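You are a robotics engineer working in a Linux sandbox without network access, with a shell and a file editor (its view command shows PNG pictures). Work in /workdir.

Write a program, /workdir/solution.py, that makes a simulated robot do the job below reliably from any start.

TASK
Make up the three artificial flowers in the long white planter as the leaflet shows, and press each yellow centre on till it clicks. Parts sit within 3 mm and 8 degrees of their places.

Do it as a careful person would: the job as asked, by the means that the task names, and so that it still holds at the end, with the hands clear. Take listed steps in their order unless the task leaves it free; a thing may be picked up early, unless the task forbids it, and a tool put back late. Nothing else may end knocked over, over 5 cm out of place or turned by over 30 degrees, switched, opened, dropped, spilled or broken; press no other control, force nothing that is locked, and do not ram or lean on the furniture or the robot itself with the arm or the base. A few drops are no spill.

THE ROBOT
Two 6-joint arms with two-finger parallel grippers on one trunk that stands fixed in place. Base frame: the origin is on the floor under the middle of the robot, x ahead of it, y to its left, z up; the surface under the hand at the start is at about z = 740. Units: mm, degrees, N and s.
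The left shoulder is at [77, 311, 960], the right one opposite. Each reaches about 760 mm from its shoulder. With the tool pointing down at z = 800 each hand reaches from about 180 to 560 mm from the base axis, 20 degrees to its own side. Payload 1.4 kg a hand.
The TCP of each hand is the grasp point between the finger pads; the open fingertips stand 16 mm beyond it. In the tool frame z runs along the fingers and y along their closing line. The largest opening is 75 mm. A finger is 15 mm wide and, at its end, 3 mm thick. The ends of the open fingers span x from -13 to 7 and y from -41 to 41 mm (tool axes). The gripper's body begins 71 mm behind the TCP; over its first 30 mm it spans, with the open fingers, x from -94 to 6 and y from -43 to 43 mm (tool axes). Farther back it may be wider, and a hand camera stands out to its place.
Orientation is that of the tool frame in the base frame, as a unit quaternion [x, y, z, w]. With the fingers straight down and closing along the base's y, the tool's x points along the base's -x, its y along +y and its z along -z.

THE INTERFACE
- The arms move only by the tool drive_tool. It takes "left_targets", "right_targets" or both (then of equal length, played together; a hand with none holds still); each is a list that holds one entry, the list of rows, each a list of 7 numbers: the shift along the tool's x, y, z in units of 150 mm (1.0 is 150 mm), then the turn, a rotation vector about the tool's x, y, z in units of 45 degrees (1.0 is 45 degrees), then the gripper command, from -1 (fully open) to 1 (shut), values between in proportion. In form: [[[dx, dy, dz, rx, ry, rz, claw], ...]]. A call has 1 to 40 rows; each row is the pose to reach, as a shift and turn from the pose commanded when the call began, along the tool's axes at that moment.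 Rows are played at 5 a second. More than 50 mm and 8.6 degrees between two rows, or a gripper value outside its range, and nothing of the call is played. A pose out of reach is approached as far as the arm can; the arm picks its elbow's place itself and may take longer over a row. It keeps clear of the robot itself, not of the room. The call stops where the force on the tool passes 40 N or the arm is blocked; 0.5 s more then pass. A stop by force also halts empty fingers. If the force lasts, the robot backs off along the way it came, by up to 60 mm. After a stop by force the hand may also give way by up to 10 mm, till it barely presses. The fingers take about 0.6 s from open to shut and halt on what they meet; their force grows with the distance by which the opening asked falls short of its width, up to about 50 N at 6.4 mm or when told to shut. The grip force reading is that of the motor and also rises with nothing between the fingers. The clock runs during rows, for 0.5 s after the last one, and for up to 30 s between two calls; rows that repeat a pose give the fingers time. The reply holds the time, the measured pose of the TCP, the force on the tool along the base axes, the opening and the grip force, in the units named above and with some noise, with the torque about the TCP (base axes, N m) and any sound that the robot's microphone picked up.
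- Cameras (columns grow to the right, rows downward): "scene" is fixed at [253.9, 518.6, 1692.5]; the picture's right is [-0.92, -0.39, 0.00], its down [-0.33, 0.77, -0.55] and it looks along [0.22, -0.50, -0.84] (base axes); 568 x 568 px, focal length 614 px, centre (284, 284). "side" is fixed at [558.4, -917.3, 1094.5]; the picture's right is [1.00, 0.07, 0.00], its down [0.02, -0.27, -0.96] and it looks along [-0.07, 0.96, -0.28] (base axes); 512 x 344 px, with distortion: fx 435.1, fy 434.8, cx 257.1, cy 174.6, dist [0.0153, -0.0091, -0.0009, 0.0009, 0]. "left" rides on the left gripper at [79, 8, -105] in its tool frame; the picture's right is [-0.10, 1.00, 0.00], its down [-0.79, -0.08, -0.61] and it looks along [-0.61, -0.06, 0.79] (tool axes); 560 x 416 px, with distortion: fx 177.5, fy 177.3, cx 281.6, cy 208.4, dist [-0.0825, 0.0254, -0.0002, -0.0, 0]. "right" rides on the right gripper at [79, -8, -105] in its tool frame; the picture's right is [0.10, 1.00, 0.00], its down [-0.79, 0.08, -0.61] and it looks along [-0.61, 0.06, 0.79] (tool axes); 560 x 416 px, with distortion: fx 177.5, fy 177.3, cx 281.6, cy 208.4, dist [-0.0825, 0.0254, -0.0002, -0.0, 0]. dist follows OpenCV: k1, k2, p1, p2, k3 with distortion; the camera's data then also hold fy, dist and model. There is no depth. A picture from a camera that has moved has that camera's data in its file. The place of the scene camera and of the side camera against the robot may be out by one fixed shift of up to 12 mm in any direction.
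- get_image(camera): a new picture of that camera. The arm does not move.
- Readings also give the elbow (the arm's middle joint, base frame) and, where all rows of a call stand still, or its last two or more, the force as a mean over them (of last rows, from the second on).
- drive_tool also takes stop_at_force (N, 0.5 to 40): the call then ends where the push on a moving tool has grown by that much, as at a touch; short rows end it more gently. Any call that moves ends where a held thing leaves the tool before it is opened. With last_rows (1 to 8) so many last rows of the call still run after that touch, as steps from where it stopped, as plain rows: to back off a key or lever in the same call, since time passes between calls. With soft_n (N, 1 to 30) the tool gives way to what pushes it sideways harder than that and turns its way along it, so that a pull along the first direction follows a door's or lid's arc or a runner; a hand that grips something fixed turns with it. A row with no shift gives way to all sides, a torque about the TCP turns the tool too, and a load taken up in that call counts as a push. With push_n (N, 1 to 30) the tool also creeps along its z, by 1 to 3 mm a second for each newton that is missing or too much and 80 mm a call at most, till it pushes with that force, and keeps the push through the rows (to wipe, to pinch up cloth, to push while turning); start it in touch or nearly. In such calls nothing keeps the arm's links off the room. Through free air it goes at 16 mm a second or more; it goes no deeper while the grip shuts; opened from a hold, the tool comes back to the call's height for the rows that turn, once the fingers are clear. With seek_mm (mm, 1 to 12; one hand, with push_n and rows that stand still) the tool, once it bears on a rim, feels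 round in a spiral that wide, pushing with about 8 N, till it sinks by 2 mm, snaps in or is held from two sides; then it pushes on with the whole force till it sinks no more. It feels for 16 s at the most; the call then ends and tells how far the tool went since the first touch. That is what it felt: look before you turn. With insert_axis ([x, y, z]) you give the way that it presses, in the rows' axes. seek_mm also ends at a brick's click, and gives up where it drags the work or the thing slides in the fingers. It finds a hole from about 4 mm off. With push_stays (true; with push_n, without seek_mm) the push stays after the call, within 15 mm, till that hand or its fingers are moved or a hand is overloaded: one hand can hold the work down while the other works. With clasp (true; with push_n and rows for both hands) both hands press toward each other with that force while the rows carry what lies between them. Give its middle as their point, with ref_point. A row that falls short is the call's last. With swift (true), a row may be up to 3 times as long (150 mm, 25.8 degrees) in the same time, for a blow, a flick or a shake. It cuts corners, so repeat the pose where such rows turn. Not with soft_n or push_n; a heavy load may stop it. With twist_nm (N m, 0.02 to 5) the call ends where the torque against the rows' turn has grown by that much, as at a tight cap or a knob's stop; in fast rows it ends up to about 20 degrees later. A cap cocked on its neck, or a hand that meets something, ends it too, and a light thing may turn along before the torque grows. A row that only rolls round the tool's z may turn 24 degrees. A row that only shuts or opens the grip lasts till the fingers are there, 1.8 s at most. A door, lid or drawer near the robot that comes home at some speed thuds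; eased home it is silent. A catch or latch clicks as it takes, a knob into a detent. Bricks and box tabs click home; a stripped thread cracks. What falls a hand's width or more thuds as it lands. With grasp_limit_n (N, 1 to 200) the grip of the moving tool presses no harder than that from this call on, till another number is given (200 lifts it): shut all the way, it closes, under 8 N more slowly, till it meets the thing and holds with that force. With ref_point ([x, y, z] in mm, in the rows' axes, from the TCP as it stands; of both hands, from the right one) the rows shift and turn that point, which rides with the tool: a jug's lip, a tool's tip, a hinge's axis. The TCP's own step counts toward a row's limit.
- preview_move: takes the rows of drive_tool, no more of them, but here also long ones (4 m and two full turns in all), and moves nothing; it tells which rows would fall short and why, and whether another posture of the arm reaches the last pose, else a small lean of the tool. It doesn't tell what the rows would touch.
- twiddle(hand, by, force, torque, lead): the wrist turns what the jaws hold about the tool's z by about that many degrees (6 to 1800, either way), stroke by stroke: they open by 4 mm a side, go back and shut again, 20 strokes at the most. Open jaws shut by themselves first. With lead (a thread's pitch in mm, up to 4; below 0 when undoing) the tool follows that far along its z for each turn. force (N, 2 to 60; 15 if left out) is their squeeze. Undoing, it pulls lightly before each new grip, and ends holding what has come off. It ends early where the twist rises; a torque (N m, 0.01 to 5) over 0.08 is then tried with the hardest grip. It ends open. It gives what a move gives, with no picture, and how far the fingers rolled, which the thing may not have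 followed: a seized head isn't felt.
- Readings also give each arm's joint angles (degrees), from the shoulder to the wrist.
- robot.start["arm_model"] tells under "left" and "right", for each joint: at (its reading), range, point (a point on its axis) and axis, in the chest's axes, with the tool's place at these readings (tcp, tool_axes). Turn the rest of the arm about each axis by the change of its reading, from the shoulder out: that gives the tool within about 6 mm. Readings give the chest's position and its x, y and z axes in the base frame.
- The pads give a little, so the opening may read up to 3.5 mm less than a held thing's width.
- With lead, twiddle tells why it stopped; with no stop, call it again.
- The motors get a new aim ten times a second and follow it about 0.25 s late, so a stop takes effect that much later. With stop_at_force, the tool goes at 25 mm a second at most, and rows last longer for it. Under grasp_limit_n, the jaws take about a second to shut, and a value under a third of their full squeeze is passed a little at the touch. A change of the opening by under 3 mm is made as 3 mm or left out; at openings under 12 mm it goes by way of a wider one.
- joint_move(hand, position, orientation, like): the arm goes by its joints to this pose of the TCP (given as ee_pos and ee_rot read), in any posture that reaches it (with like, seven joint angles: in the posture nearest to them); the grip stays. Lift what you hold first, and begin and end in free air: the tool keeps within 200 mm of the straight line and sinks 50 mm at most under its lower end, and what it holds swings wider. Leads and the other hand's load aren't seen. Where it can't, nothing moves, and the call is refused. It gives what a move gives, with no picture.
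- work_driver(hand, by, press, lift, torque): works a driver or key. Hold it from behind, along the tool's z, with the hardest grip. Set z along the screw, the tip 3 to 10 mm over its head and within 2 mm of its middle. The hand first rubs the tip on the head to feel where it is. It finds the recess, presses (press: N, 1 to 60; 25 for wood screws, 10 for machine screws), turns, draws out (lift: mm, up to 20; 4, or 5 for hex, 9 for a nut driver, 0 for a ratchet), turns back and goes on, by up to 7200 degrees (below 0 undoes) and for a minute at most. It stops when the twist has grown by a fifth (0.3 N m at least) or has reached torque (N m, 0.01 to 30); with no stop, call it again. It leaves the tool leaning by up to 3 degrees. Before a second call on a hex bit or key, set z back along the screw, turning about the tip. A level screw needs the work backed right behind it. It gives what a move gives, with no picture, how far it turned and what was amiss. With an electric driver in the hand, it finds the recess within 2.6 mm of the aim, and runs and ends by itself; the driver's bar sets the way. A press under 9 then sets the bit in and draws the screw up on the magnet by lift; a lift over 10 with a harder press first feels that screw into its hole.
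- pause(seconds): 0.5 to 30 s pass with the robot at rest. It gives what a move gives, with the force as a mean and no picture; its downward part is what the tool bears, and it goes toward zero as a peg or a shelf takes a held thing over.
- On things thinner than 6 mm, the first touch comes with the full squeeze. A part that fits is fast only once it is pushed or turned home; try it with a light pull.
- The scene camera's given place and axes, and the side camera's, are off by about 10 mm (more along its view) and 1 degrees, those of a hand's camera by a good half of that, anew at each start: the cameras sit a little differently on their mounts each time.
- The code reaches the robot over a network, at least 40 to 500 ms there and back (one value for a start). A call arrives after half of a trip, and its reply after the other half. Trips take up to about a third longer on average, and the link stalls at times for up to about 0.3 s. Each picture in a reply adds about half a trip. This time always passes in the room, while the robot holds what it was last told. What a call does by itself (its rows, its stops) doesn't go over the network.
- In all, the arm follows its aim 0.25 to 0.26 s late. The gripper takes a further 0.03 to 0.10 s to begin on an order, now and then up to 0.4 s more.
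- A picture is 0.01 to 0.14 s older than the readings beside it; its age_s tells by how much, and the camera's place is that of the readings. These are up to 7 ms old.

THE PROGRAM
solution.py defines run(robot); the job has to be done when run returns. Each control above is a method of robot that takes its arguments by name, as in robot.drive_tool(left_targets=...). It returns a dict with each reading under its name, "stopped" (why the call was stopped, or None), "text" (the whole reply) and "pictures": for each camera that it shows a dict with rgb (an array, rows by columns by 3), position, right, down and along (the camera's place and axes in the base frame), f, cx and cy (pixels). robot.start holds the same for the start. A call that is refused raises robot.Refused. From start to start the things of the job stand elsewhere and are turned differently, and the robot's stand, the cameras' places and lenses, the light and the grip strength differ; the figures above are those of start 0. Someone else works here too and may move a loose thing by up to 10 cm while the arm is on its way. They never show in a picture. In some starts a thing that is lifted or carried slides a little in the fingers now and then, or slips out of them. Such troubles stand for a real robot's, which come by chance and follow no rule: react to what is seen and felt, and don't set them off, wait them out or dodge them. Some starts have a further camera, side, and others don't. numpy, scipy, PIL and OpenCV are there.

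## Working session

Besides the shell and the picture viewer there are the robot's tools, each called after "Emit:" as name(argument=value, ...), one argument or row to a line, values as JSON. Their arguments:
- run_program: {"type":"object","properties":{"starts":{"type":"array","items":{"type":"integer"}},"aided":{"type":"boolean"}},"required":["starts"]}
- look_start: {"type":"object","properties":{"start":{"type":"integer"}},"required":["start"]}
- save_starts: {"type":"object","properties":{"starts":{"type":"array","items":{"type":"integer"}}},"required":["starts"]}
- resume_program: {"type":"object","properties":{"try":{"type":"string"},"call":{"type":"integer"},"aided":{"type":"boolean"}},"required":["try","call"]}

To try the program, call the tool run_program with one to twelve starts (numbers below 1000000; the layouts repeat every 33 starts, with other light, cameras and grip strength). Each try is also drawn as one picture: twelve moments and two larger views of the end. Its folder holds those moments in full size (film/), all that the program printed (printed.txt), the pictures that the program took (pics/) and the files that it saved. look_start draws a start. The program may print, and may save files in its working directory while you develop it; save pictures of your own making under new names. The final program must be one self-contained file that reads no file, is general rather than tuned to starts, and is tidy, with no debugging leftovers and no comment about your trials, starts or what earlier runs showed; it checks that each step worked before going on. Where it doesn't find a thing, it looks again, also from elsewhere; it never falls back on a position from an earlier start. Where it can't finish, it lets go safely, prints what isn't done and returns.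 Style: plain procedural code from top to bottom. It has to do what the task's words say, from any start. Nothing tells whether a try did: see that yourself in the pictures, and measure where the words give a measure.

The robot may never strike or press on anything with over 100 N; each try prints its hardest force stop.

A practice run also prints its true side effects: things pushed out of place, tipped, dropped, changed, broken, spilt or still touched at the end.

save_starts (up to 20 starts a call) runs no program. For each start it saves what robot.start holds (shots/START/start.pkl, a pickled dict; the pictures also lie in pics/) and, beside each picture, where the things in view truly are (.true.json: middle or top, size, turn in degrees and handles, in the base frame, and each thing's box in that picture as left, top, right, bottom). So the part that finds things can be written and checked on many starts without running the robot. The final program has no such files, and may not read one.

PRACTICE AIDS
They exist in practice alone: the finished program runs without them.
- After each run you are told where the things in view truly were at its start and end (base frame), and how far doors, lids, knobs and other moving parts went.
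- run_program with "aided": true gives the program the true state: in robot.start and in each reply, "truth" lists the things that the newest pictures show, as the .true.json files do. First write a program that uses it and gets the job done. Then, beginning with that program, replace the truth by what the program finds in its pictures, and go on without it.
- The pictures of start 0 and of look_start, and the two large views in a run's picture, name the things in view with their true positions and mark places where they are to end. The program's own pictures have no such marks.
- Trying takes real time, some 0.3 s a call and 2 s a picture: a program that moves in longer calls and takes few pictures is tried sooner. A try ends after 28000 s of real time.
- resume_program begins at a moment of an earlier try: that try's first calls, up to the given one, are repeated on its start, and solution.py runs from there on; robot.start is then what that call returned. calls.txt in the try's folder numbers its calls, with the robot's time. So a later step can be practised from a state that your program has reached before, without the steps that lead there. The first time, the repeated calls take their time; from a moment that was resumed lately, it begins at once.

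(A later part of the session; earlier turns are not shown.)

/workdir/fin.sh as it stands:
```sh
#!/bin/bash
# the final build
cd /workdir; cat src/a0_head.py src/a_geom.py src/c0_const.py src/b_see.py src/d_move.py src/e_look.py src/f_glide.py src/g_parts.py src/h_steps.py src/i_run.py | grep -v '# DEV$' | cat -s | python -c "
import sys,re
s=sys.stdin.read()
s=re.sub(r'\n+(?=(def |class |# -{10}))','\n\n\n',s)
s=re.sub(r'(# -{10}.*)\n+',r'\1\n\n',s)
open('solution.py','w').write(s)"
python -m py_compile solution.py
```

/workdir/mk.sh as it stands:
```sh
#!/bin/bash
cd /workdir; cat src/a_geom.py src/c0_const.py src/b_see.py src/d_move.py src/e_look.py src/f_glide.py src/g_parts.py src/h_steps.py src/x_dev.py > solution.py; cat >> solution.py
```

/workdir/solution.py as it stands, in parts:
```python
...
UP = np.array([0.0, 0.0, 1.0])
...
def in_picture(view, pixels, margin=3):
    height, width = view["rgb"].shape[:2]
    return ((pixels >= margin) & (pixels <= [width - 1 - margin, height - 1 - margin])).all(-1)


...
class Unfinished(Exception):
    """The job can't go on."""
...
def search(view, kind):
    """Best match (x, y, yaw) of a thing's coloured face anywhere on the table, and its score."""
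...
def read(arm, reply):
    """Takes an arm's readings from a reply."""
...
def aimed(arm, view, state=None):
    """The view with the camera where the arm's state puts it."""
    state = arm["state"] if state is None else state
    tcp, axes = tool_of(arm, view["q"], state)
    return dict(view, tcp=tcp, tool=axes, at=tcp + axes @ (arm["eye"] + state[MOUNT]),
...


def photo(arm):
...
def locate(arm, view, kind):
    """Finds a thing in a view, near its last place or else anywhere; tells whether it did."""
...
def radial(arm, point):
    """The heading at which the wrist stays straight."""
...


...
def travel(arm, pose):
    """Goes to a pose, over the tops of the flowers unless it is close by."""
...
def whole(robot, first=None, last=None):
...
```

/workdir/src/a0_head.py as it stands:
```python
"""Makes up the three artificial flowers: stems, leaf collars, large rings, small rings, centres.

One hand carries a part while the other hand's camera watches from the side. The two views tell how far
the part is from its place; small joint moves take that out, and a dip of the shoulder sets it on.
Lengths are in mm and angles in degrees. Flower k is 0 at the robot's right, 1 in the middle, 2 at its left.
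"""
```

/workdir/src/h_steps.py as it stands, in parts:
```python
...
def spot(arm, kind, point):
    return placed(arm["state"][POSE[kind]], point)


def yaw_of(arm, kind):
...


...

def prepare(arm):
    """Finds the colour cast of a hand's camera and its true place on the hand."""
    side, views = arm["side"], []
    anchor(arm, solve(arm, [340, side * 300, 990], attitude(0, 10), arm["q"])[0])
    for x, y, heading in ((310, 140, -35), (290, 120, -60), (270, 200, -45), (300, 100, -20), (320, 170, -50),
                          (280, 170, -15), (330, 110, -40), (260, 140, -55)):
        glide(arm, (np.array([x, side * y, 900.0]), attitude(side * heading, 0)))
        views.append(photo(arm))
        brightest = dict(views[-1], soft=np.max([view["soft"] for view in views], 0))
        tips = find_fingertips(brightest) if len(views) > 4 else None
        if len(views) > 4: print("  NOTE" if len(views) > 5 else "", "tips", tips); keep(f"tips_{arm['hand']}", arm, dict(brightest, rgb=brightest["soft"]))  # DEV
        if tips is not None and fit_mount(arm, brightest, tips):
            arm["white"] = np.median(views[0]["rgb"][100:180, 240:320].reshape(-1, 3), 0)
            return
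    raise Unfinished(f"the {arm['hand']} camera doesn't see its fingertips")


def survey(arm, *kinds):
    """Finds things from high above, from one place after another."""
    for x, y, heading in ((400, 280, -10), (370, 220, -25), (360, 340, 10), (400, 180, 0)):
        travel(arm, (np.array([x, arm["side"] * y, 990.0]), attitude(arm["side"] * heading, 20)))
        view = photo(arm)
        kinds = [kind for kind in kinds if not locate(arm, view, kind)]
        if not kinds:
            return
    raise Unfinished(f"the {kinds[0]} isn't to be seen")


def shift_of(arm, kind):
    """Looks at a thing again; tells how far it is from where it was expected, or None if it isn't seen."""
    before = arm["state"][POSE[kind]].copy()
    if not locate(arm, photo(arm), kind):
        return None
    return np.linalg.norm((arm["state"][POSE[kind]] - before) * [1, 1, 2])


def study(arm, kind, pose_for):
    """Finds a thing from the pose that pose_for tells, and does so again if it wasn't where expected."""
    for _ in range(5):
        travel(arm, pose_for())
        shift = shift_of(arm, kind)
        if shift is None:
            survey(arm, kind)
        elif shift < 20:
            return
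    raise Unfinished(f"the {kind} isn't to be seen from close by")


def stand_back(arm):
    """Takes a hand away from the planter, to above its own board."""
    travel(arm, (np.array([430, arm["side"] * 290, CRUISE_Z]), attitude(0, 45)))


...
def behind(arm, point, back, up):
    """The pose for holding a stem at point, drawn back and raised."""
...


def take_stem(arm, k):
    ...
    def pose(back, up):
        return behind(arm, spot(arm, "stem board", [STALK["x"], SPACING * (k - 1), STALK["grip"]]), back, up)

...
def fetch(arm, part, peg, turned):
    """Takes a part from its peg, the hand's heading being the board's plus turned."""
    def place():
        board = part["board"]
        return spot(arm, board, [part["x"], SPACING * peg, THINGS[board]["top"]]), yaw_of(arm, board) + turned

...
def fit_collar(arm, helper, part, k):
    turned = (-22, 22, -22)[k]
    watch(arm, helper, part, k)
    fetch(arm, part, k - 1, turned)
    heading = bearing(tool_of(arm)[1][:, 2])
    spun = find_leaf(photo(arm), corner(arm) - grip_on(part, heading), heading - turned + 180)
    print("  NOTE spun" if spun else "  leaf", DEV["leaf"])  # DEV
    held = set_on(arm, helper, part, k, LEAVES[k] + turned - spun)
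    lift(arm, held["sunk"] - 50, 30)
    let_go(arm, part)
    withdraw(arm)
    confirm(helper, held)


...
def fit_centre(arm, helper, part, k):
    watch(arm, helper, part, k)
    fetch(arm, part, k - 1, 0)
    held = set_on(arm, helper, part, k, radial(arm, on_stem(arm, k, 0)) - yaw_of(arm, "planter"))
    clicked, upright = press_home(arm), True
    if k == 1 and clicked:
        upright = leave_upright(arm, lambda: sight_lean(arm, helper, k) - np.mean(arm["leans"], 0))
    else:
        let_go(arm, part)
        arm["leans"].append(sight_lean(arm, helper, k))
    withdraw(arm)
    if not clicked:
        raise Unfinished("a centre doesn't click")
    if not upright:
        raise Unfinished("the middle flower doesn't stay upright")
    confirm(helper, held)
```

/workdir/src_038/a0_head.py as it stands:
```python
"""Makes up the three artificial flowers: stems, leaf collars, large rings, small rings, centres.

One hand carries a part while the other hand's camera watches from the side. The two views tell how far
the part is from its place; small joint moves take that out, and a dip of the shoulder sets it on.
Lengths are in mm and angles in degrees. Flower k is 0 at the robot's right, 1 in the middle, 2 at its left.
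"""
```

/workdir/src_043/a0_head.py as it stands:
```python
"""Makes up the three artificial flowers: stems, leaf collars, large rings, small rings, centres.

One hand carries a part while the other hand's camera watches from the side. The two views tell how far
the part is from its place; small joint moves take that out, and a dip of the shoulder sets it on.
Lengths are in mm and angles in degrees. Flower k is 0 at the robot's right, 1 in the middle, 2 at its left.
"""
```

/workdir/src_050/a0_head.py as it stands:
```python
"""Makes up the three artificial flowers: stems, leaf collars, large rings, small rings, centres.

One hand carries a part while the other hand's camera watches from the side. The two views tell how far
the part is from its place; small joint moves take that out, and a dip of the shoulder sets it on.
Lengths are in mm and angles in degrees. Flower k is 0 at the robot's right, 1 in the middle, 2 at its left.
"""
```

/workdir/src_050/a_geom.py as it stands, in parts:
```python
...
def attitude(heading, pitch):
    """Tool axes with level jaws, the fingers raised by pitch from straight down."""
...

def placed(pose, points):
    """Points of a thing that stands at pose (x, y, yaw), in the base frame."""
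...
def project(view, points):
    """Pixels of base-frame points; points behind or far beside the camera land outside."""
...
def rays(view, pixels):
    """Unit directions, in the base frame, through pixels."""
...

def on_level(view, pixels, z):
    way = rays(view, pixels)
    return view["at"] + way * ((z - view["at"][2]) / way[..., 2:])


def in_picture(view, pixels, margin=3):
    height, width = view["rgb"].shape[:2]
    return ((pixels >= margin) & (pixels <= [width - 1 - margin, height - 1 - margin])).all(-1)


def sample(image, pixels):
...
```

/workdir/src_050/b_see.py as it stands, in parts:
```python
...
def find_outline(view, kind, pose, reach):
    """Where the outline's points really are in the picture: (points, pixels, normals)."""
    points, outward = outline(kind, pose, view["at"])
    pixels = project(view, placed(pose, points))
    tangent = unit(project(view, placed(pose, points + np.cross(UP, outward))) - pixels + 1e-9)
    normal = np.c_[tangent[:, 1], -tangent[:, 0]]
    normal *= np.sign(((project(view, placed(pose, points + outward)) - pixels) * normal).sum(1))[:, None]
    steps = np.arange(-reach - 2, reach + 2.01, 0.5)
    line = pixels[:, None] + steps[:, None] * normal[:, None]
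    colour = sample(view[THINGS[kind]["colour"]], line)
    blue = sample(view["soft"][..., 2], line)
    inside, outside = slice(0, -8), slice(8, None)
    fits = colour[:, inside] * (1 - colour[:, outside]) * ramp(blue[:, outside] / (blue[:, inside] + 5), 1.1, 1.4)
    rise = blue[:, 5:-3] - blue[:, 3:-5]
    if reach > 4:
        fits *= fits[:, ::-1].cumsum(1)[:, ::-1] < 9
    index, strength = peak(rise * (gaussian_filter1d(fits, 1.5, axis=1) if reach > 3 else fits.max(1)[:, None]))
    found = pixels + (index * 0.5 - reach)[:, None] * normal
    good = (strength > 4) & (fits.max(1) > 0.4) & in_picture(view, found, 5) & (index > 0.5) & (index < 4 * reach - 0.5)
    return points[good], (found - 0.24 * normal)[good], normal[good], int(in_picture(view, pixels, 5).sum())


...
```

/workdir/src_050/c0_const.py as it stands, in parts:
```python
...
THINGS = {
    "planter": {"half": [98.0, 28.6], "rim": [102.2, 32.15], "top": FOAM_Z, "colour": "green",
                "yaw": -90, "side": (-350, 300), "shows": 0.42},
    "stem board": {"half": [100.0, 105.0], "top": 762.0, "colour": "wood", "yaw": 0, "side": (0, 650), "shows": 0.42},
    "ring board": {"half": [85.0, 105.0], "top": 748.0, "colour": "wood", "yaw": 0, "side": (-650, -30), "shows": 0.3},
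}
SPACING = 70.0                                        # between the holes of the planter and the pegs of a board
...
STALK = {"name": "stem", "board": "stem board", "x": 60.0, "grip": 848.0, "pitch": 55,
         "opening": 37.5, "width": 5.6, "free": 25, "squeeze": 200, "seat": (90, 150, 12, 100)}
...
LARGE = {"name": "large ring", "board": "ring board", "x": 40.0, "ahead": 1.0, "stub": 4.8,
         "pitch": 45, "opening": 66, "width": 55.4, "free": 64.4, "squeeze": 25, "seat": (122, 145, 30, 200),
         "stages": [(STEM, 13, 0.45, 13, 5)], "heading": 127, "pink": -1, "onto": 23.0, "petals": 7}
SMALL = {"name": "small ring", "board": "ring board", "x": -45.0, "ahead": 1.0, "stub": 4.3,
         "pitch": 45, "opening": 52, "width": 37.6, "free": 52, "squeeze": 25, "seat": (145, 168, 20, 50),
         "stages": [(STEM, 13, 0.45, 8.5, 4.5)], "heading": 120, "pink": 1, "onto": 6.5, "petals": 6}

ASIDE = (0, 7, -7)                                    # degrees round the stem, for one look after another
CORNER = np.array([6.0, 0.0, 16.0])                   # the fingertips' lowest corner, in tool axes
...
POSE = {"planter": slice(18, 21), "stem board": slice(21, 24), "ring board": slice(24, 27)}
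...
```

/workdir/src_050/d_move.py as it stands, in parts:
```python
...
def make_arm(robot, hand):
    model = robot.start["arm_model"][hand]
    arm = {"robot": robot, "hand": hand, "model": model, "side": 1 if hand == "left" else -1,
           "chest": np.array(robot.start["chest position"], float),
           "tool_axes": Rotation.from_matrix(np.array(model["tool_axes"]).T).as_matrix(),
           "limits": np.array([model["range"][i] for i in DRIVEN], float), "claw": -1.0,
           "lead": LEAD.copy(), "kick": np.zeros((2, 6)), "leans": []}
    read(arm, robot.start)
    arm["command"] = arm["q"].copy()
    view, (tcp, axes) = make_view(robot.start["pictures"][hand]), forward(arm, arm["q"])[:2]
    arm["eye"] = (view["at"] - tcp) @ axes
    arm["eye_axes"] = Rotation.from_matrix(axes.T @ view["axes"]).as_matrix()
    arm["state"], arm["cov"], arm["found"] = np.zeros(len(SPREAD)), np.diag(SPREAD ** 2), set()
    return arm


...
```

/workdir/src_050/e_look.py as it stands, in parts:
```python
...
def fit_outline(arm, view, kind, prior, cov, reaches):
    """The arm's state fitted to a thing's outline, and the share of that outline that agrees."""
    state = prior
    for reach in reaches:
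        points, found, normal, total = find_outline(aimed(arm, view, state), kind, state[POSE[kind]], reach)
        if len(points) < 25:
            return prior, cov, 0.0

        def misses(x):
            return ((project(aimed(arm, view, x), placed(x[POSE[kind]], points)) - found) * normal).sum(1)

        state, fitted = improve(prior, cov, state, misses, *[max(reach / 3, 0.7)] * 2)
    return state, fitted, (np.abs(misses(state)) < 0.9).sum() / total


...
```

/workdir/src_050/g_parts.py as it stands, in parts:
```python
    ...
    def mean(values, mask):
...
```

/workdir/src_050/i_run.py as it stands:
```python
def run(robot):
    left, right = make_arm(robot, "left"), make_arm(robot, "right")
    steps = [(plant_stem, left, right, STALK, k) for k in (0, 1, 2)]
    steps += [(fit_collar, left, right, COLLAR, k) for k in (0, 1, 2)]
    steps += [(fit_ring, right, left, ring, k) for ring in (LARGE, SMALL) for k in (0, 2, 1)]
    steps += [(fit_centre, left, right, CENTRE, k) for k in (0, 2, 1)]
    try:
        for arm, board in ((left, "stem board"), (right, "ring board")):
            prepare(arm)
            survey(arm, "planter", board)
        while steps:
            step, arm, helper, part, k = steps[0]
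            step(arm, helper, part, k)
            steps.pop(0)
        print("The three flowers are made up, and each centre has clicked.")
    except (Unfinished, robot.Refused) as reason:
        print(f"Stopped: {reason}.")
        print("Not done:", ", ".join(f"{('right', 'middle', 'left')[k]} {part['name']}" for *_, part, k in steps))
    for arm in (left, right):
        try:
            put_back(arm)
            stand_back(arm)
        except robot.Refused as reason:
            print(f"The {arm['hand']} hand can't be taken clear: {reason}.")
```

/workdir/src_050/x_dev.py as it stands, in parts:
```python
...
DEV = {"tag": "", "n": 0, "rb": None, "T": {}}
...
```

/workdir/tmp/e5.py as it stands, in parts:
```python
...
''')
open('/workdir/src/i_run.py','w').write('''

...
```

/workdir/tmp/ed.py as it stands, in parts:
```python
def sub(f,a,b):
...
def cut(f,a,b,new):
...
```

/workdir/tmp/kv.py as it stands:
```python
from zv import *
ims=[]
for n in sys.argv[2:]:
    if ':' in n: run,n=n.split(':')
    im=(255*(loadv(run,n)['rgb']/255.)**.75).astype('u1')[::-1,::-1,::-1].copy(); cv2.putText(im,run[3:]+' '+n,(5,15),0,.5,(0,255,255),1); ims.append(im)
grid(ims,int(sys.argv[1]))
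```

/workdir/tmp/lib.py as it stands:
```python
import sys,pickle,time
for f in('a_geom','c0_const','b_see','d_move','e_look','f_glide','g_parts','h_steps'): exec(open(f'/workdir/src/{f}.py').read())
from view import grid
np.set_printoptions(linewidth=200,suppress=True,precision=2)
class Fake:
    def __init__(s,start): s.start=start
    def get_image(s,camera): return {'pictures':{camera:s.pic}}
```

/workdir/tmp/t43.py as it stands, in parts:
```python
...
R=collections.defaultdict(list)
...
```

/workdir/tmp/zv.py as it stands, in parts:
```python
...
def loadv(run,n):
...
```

```bash
cd /workdir/tmp && python - <<'E'
from ed import *
sub('b_see.py','''    """Where the outline's points really are in the picture: (points, pixels, normals)."""''','''    """Where the outline's points really are in the picture: (points, pixels, normals, how many should show)."""''')
sub('b_see.py','''    return points[good], (found - 0.24 * normal)[good], normal[good], int(in_picture(view, pixels, 5).sum())''','''    behind_hand = (blue.max(1) < 0.55 * np.percentile(view["soft"][::4, ::4, 2], 80)) & (colour.max(1) < 0.4)
    return points[good], (found - 0.24 * normal)[good], normal[good], (in_picture(view, pixels, 5) & ~behind_hand).sum()''')
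sub('e_look.py','''.sum() / total''','''.sum() / max(total, 50)''')
cut('h_steps.py','def study(','def stand_back','''def study(arm, kind, pose_for):
    """Finds a thing from the pose that pose_for tells, else from higher up; again if it wasn't where expected."""
    higher = 0
    for _ in range(6):
        tcp, axes = pose_for()
        travel(arm, (tcp + higher * UP, axes))
        shift = shift_of(arm, kind)
        if shift is None:
            survey(arm, kind)
            higher += 15
        elif shift < 20:
            return
    raise Unfinished(f"the {kind} isn't to be seen from close by")


''')
E
cd ..; grep "CHECKPOINT S0" runs/050_start194/out.txt; tail -12 runs/050_start194/out.txt | cut -c1-200; ./mk.sh <<'E'
def run(robot): whole(robot, first="S0", last="S2")
E
./ck.sh 050_start194 S0;  python -m py_compile solution.py
```

```text
CHECKPOINT S0 call 508 t 628.2
  locate right planter True 0.70 [569.1 -20.4 -97.7] [ 0.  -0.3 -0.3 -0.2 -0.1  0. ]
  locate right planter False 0.70 [569.1 -20.4 -97.7] [ 0.  -0.3 -0.3 -0.2 -0.1  0. ]
  NOTE shift S0 right planter None
  locate right planter True 0.70 [569.1 -20.3 -97.8] [ 0.  -0.3 -0.3 -0.2 -0.1  0. ]
  locate right planter False 0.70 [569.1 -20.3 -97.8] [ 0.  -0.3 -0.3 -0.2 -0.1  0. ]
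  NOTE shift S0 right planter None
  locate right planter True 0.70 [569.1 -19.6 -97.6] [-0.  -0.3 -0.3 -0.2 -0.   0. ]
UNFINISHED S0 the planter isn't to be seen from close by
  lift 35.0 [ 1.7  0.1 31.9] w 37.4 (387 -284 1002 y126 t26) stem(533 -101 829 y45 t0)
  claw 52 52.4 (499 -380 762 y89 t2) stem(533 -101 829 y45 t0) -> (492 -376 759 y84 t40) stem(533 -101 829 y45 t0)
  lift 25.0 [ 3.2  0.4 25. ] w 52.4 (492 -376 759 y84 t40) stem(533 -101 829 y45 t0)
CHECKPOINT end call 559 t 724.0
```

Emit:
resume_program(
  try="050_start194",
  call=508,
  aided=true,
)

```text
start 194: the program ran to its end; ended at 775 s after 117 calls; force stops 0; side effects: none; picture: runs/051_start194/film.png
truly, at the start (base frame, mm): flower planter middle [543.0, -32.0, 770.0], turned -98.0 degrees; flower stem middle [624.0, 382.0, 819.0], turned 81.0 degrees; leaf collar middle [555.0, 392.0, 772.0], turned -9.0 degrees; large petal ring middle [585.0, -309.0, 756.0], turned 90.0 degrees; small petal ring middle [500.0, -380.0, 757.0], turned 90.0 degrees; flower stem middle [613.0, 313.0, 819.0], turned 81.0 degrees; leaf collar middle [544.0, 323.0, 772.0], turned -9.0 degrees; large petal ring middle [585.0, -379.0, 756.0], turned 90.0 degrees; small petal ring middle [500.0, -240.0, 757.0], turned 90.0 degrees; flower stem middle [603.0, 244.0, 819.0], turned 81.0 degrees; leaf collar middle [534.0, 254.0, 772.0], turned -9.0 degrees; large petal ring middle [585.0, -239.0, 756.0], turned 90.0 degrees; small petal ring middle [500.0, -310.0, 757.0], turned 90.0 degrees; flower centre middle [487.0, 403.0, 770.0], turned 81.0 degrees; flower centre middle [477.0, 333.0, 770.0], turned 81.0 degrees; flower centre middle [467.0, 264.0, 770.0], turned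 81.0 degrees
truly, at the end (base frame, mm): flower planter middle [543.0, -32.0, 770.0], turned -98.0 degrees; flower stem middle [554.0, 38.0, 829.0], turned 39.0 degrees; leaf collar middle [554.0, 38.0, 839.0], turned -6.0 degrees; large petal ring middle [553.0, 38.0, 887.0], turned 107.0 degrees; small petal ring middle [533.0, -101.0, 897.0], turned 141.0 degrees; flower stem middle [543.0, -32.0, 849.0], turned 45.0 degrees; leaf collar middle [543.0, -31.0, 859.0], turned -62.0 degrees; large petal ring middle [543.0, -31.0, 907.0], turned 107.0 degrees; small petal ring middle [499.0, -240.0, 757.0], turned 90.0 degrees; flower stem middle [533.0, -101.0, 829.0], turned 45.0 degrees; leaf collar middle [533.0, -101.0, 839.0], turned -6.0 degrees; large petal ring middle [533.0, -100.0, 887.0], turned 108.0 degrees; small petal ring middle [554.0, 37.0, 897.0], turned 140.0 degrees; flower centre middle [487.0, 402.0, 770.0], turned 81.0 degrees; flower centre middle [477.0, 333.0, 770.0], turned 81.0 degrees; flower centre middle [466.0, 264.0, 770.0], turned 81.0 degrees
```

```bash
cd /workdir; grep -E "locate|END|NOTE|THREAD" runs/051_start194/out.txt | cut -c1-110; grep -E "locate right ring" runs/050_start194/out.txt | cut -c1-70
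```

```text
  locate left planter True 0.88 [543.8 -35.7 -97.9] [-0.  -0.  -0.  -0.   0.  -0.1]
  locate right ring board True 0.87 [ 560.2 -308.1    0.2] [ 0.   0.1  0.1  0.1 -0.7  0.5]
  locate right ring board True 0.98 [ 560.4 -308.7    0.3] [ 0.   0.1  0.1  0.2 -0.6  0.4]
  locate right planter True 0.86 [563.9 -24.  -98. ] [ 0.1 -0.1 -0.1 -0.  -0.   0. ]
  THREAD S0 6.300882207512359 sights 3
END S0 t 686.9 st(0 0 0 t0) co(0 0 0 y2 t0) la(0 1 0 y0 t0) sm(0 0 0 y-1 t0) P(543 -32 y-98)
  locate left planter True 0.87 [545.  -31.6 -98.9] [ 0.1  0.  -0.1 -0.2  0.5 -0.4]
  locate right ring board True 0.96 [ 561.7 -305.7    0. ] [-0.1  0.1  0.1  0.  -0.4  0.3]
  locate right ring board True 0.99 [ 561.6 -306.9    0.1] [ 0.   0.1  0.1  0.  -0.4  0.3]
  locate right planter True 0.83 [563.1 -22.1 -98.2] [-0.  -0.  -0.  -0.   0.  -0.1]
  THREAD S2 5.131475601720467 sights 11
END S2 t 767.5 st(1 1 0 t0) co(1 1 0 y2 t0) la(0 1 0 y-1 t1) sm(1 0 0 y-2 t1) P(543 -32 y-98)
  locate right ring board True 0.78 [ 561.2 -306.5    1.5] [-0.   0.2 
  locate right ring board True 0.55 [ 564.6 -306.8    2. ] [ 0.   0.2 
  locate right ring board True 0.51 [ 567.6 -307.5    1.6] [ 0.   0.2 
  locate right ring board True 0.73 [ 560.9 -308.1    0.9] [-0.   0.  
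  locate right ring board True 0.65 [ 560.8 -309.3    0.8] [ 0.   0.1 
  locate right ring board True 0.83 [ 558.  -309.5    0.6] [ 0.   0.1 
  locate right ring board True 0.85 [ 556.9 -308.9    0.3] [-0.   0.2 
  locate right ring board True 0.87 [ 560.3 -307.6    0.2] [ 0.   0.1 
  locate right ring board True 0.98 [ 560.4 -308.9    0.2] [ 0.1  0.1 
```

```bash
cd /workdir; ./fin.sh; wc solution.py; grep -nE "DEV|print\(|keep\(|pickle|open\(" solution.py; awk 'length>120{print FILENAME": "FNR": "length}' solution.py; python - <<'E'
import ast,re
s=open('/workdir/solution.py').read(); t=ast.parse(s)
names=[n.name for n in t.body if isinstance(n,(ast.FunctionDef,ast.ClassDef))]+[x.id for n in t.body if isinstance(n,ast.Assign) for tt in n.targets for x in ast.walk(tt) if isinstance(x,ast.Name)]
print([n for n in names if len(re.findall(r'\b'+n+r'\b',s))<2])
keys=set(re.findall(r'"(\w+)":',s)); print([k for k in keys if not re.search(r'(\[|get\(|in \(|, )"'+k+r'"(?!:)',s) and s.count('"'+k+'"')<2 or len(re.findall(r'"'+k+r'"(?!:)',s))==0])
for f in ast.walk(t):
    if isinstance(f,ast.FunctionDef):
        st={x.id for x in ast.walk(f) if isinstance(x,ast.Name) and isinstance(x.ctx,ast.Store)}|{a.arg for a in f.args.args}
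        ld={x.id for x in ast.walk(f) if isinstance(x,ast.Name) and isinstance(x.ctx,ast.Load)}
        if st-ld-{'_'}: print(f.name,st-ld-{'_'})
E
grep -n 'view\["pink"\]\|"pink"' solution.py
```

```text
 1390  8801 65330 solution.py
1381:        print("The three flowers are made up, and each centre has clicked.")
1383:        print(f"Stopped: {reason}.")
1384:        print("Not done:", ", ".join(f"{('right', 'middle', 'left')[k]} {part['name']}" for *_, part, k in steps))
1390:            print(f"The {arm['hand']} hand can't be taken clear: {reason}.")
['on_level', 'run']
['_targets', 'name']
173:         "stages": [(STEM, 13, 0.45, 13, 5)], "heading": 127, "pink": -1, "onto": 23.0, "petals": 7}
176:         "stages": [(STEM, 13, 0.45, 8.5, 4.5)], "heading": 120, "pink": 1, "onto": 6.5, "petals": 6}
203:    view["pink"] = ramp((r - g) / (r + 8), 0.3, 0.42) * ramp((b - g) / (r + 8), 0.0, 0.08)
1337:    peg, period = part["pink"] * (-1, 1, 0)[k], 360 / part["petals"]
```

```bash
cd /workdir/tmp; cat > w6.py <<'E'
from zv import *
out=[]
for f in sorted(glob.glob('/workdir/runs/0[345]*/_loc*_r1.pkl')):
    v=loadv(f.split('/')[-2]+'/',f.split('/')[-1][:-4]); pose=v['state'][POSE['ring board']]
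    # the saved camera is the one before the fit: refit the board's pose in it
    from scipy.optimize import least_squares
    for reach in (12,7,4):
        pts,found,nrm,_=find_outline(v,'ring board',pose,reach)
        pose=least_squares(lambda x:((project(v,placed(x,pts))-found)*nrm).sum(1),pose,loss='soft_l1').x
    patch=np.stack(np.meshgrid(np.arange(-15,16,3.),np.arange(-15,16,3.),[758.]),-1).reshape(-1,3)
    out.append([[sample(v['pink'],project(v,placed(pose,patch+[p['x'],SPACING*g,0]))).mean() for g in (-1,0,1)] for p in (LARGE,SMALL)])
out=np.array(out); print(len(out)); print(out.min(0)); print(np.percentile(out,10,axis=0)); print(out.max(0))
E
python w6.py; ls ../runs/050_start19[12]/_loc*; python kv.py 3 050_start191/:$(basename $(ls ../runs/050_start191/_loc*_r1.pkl) .pkl) 050_start193/:$(basename $(ls ../runs/050_start193/_loc*_r1.pkl) .pkl) 050_start195/:$(basename $(ls ../runs/050_start195/_loc*_r1.pkl) .pkl)
```

```text
61
[[0. 0. 0.]
 [0. 0. 0.]]
[[0. 0. 0.]
 [0. 0. 0.]]
[[1.   0.   0.22]
 [0.99 0.   0.93]]
../runs/050_start191/_loc1_p1.pkl
../runs/050_start191/_loc2_s1.pkl
../runs/050_start191/_loc3_p1.pkl
../runs/050_start191/_loc4_r1.pkl
../runs/050_start192/_loc1_p1.pkl
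../runs/050_start192/_loc2_s1.pkl
../runs/050_start192/_loc3_p1.pkl
../runs/050_start192/_loc4_r1.pkl
```

View /workdir/tmp/v.png

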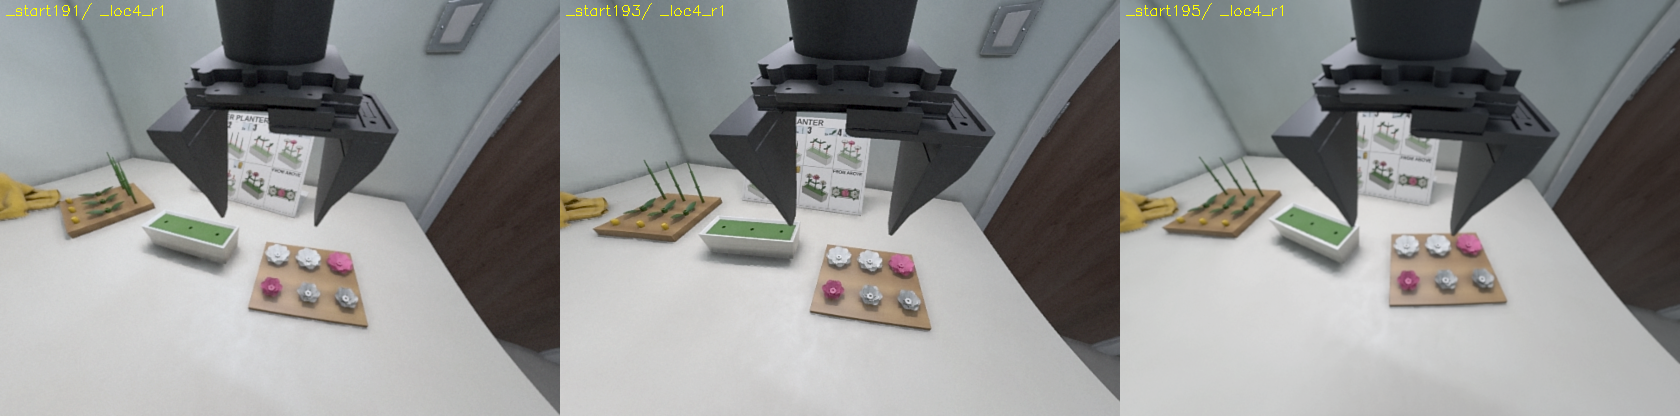

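```bash
cd /workdir/tmp; cat > w6.py <<'E'
from zv import *
from scipy.optimize import least_squares
out=[];fs=sorted(glob.glob('/workdir/runs/0[345]*/_loc*_r1.pkl'))
for f in fs:
    v=loadv(f.split('/')[-2]+'/',f.split('/')[-1][:-4]); pose=search(v,'ring board')[0]
    for reach in (20,12,7,4):
        pts,found,nrm,_=find_outline(v,'ring board',pose,reach)
        pose=least_squares(lambda x:((project(v,placed(x,pts))-found)*nrm).sum(1),pose,loss='soft_l1').x
    patch=np.stack(np.meshgrid(np.arange(-15,16,3.),np.arange(-15,16,3.),[758.]),-1).reshape(-1,3)
    out.append([[sample(v['pink'],project(v,placed(pose,patch+[p['x'],SPACING*g,0]))).mean() for g in (-1,0,1)] for p in (LARGE,SMALL)])
    if min(out[-1][0][0],out[-1][1][2])<.5: print(f[14:],np.array(out[-1]).ravel(),pose)
out=np.array(out); print(len(out)); print(out.min(0)); print(np.percentile(out,10,axis=0)); print(out.max(0))
E
python w6.py | tail -22
```

```text
61
[[0.56 0.   0.  ]
 [0.   0.   0.77]]
[[0.9  0.   0.  ]
 [0.   0.   0.83]]
[[1.   0.   0.  ]
 [0.   0.   0.95]]
```

```bash
cd /workdir/tmp && python - <<'E'
from ed import *
cut('a_geom.py','def on_level(','def in_picture','')
sub('c0_const.py','''"heading": 127, "pink": -1, ''','''"heading": 127, ''')
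sub('c0_const.py','''"heading": 120, "pink": 1, ''','''"heading": 120, ''')
sub('c0_const.py','''ASIDE = (0, 7, -7) ''','''LOOKOUTS = ((400, 280, -10), (370, 220, -25), (360, 340, 10), (400, 180, 0))      # x, y, heading; for the left hand
ASIDE = (0, 7, -7) ''')
cut('h_steps.py','def survey(','def shift_of','''def overlook(arm, x, y, heading):
    """A picture from high above the hand's own side of the table."""
    travel(arm, (np.array([x, arm["side"] * y, 990.0]), attitude(arm["side"] * heading, 20)))
    return photo(arm)


def survey(arm, *kinds):
    """Finds things from high above, from one place after another."""
    for place in LOOKOUTS:
        view = overlook(arm, *place)
        kinds = [kind for kind in kinds if not locate(arm, view, kind)]
        if not kinds:
            return
    raise Unfinished(f"the {kinds[0]} isn't to be seen")


def sort_rings(arm, part):
    """Notes the pegs of the three flowers' rings of one size: the pink one is for the middle flower."""
    patch = np.stack(np.meshgrid(*[np.arange(-15.0, 16, 3)] * 2, [10.0]), -1).reshape(-1, 3)
    for place in LOOKOUTS:
        view = overlook(arm, *place)
        if locate(arm, view, part["board"]):
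            view = aimed(arm, view)
            pink = [sample(view["pink"], project(view, on_peg(arm, part, peg) + patch)).mean() for peg in range(3)]
            print("  pink", np.array(pink) * 100)  # DEV
            if max(pink) > 0.3:
                middle, near, far = sorted(range(3), key=lambda peg: abs(peg - np.argmax(pink)))
                arm["pegs"][part["name"]] = far, middle, near
                return
    raise Unfinished(f"the pink {part['name']} isn't to be seen")


''')
sub('h_steps.py','''def prepare(arm):''','''def on_peg(arm, part, peg):
    """Where a part stands on its board; the pegs count from right to left."""
    return spot(arm, part["board"], [part["x"], SPACING * (peg - 1), THINGS[part["board"]]["top"]])


def prepare(arm):''')
sub('h_steps.py','''        return behind(arm, spot(arm, "stem board", [STALK["x"], SPACING * (k - 1), STALK["grip"]]), back, up)''','''        return behind(arm, np.r_[on_peg(arm, STALK, k)[:2], STALK["grip"]], back, up)''')
sub('h_steps.py','''        board = part["board"]
        return spot(arm, board, [part["x"], SPACING * peg, THINGS[board]["top"]]), yaw_of(arm, board) + turned''','''        return on_peg(arm, part, peg), yaw_of(arm, part["board"]) + turned''')
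sub('h_steps.py','''    fetch(arm, part, k - 1, turned)''','''    fetch(arm, part, k, turned)''')
sub('h_steps.py','''    fetch(arm, part, k - 1, 0)''','''    fetch(arm, part, k, 0)''')
sub('h_steps.py','''    peg, period = part["pink"] * (-1, 1, 0)[k], 360 / part["petals"]
    best = radial(arm, spot(arm, "ring board", [part["x"], SPACING * peg, 0])) - yaw_of(arm, "ring board")''','''    peg, period = arm["pegs"][part["name"]][k], 360 / part["petals"]
    best = radial(arm, on_peg(arm, part, peg)) - yaw_of(arm, part["board"])''')
sub('d_move.py','''"leans": []}''','''"pegs": {}, "leans": []}''')
sub('i_run.py','''            survey(arm, "planter", board)
''','''            survey(arm, "planter", board)
        for ring in (LARGE, SMALL):
            sort_rings(right, ring)
''')
sub('x_dev.py','''survey(arm, "planter", board)
''','''survey(arm, "planter", board)
        sort_rings(R, LARGE); sort_rings(R, SMALL); print("pegs", R["pegs"])
''')
E
cd ..; grep -n "def rays" -A9 src/a_geom.py | head -3; grep -c "rays(" src/*.py; ./mk.sh <<'E'
def run(robot): whole(robot)
E
python -m py_compile solution.py
```

```text
103:def rays(view, pixels):
104-    """Unit directions, in the base frame, through pixels."""
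105-    (fx, fy), (cx, cy) = view["f"], view["c"]
src/a0_head.py:0
src/a_geom.py:1
src/b_see.py:0
src/c0_const.py:0
src/d_move.py:0
src/e_look.py:0
src/f_glide.py:0
src/g_parts.py:1
src/h_steps.py:0
src/i_run.py:0
src/x_dev.py:0
```

```bash
cd /workdir/tmp && python - <<'E'
from ed import *
cut('a_geom.py','def rays(','def in_picture','')
E
cd ..; ./fin.sh; rm -rf src_052; cp -r src src_052; cat runs/050_start191/printed.txt | head -5; ls runs/050_start191 | grep -v pkl; tail -2 runs/050_start191/calls.txt | cut -c1-200; sed -n 1,12p solution.py; sed -n '/^TABLE_Z/,/^class Unf/p' solution.py | cut -c1-125 | tail -24
```

```text
calls.txt
film
film.png
out.txt
pics
printed.txt
solution.py
789 1181.4 s drive_tool
790 1184.8 s drive_tool
"""Makes up the three artificial flowers: stems, leaf collars, large rings, small rings, centres.

One hand carries a part while the other hand's camera watches from the side. The two views tell how far
the part is from its place; small joint moves take that out, and a dip of the shoulder sets it on.
Lengths are in mm and angles in degrees. Flower k is 0 at the robot's right, 1 in the middle, 2 at its left.
"""
import cv2
import numpy as np
from scipy.ndimage import gaussian_filter1d, map_coordinates, minimum_filter1d
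from scipy.spatial.transform import Rotation

UP = np.array([0.0, 0.0, 1.0])
          "stages": [(STEM, 10, 0.35, 10, 3.5)], "shape": (12.0, 5.0, "golden")}
LARGE = {"name": "large ring", "board": "ring board", "x": 40.0, "ahead": 1.0, "stub": 4.8,
         "pitch": 45, "opening": 66, "width": 55.4, "free": 64.4, "squeeze": 25, "seat": (122, 145, 30, 200),
         "stages": [(STEM, 13, 0.45, 13, 5)], "heading": 127, "onto": 23.0, "petals": 7}
SMALL = {"name": "small ring", "board": "ring board", "x": -45.0, "ahead": 1.0, "stub": 4.3,
         "pitch": 45, "opening": 52, "width": 37.6, "free": 52, "squeeze": 25, "seat": (145, 168, 20, 50),
         "stages": [(STEM, 13, 0.45, 8.5, 4.5)], "heading": 120, "onto": 6.5, "petals": 6}

LOOKOUTS = ((400, 280, -10), (370, 220, -25), (360, 340, 10), (400, 180, 0))      # x, y, heading; for the left hand
ASIDE = (0, 7, -7)                                    # degrees round the stem, for one look after another
CORNER = np.array([6.0, 0.0, 16.0])                   # the fingertips' lowest corner, in tool axes
BAND = np.array([0.45, 1.7, 1.1, 1.2, 0.9, 0.8])      # degrees by which friction lets a joint trail
SAG = np.array([0.0, 0.3, 0.15, 0.1, 0.0, 0.0])       # degrees by which a joint rests past its command
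LEAD = np.array([BAND - SAG, -BAND - SAG])            # degrees by which a command has to lead, up and down
STIFFNESS = np.array([80.0, 80, 80, 10, 10, 10])      # N m a radian
SHOULDER = np.eye(6)[1]

# An arm's state: what its readings miss, where its camera sits and where the things stand.
OFFSET, DRIFT, MOUNT, LEAN = slice(0, 6), slice(6, 12), slice(12, 15), slice(15, 18)
POSE = {"planter": slice(18, 21), "stem board": slice(21, 24), "ring board": slice(24, 27)}
SPREAD = np.r_[0.1, 1.5, 1.5, 3, 2, 3, [0.35] * 6, 7, 5, 8, 0.5, 0.5, 0.5, [25, 25, 8] * 3]


class Unfinished(Exception):
```

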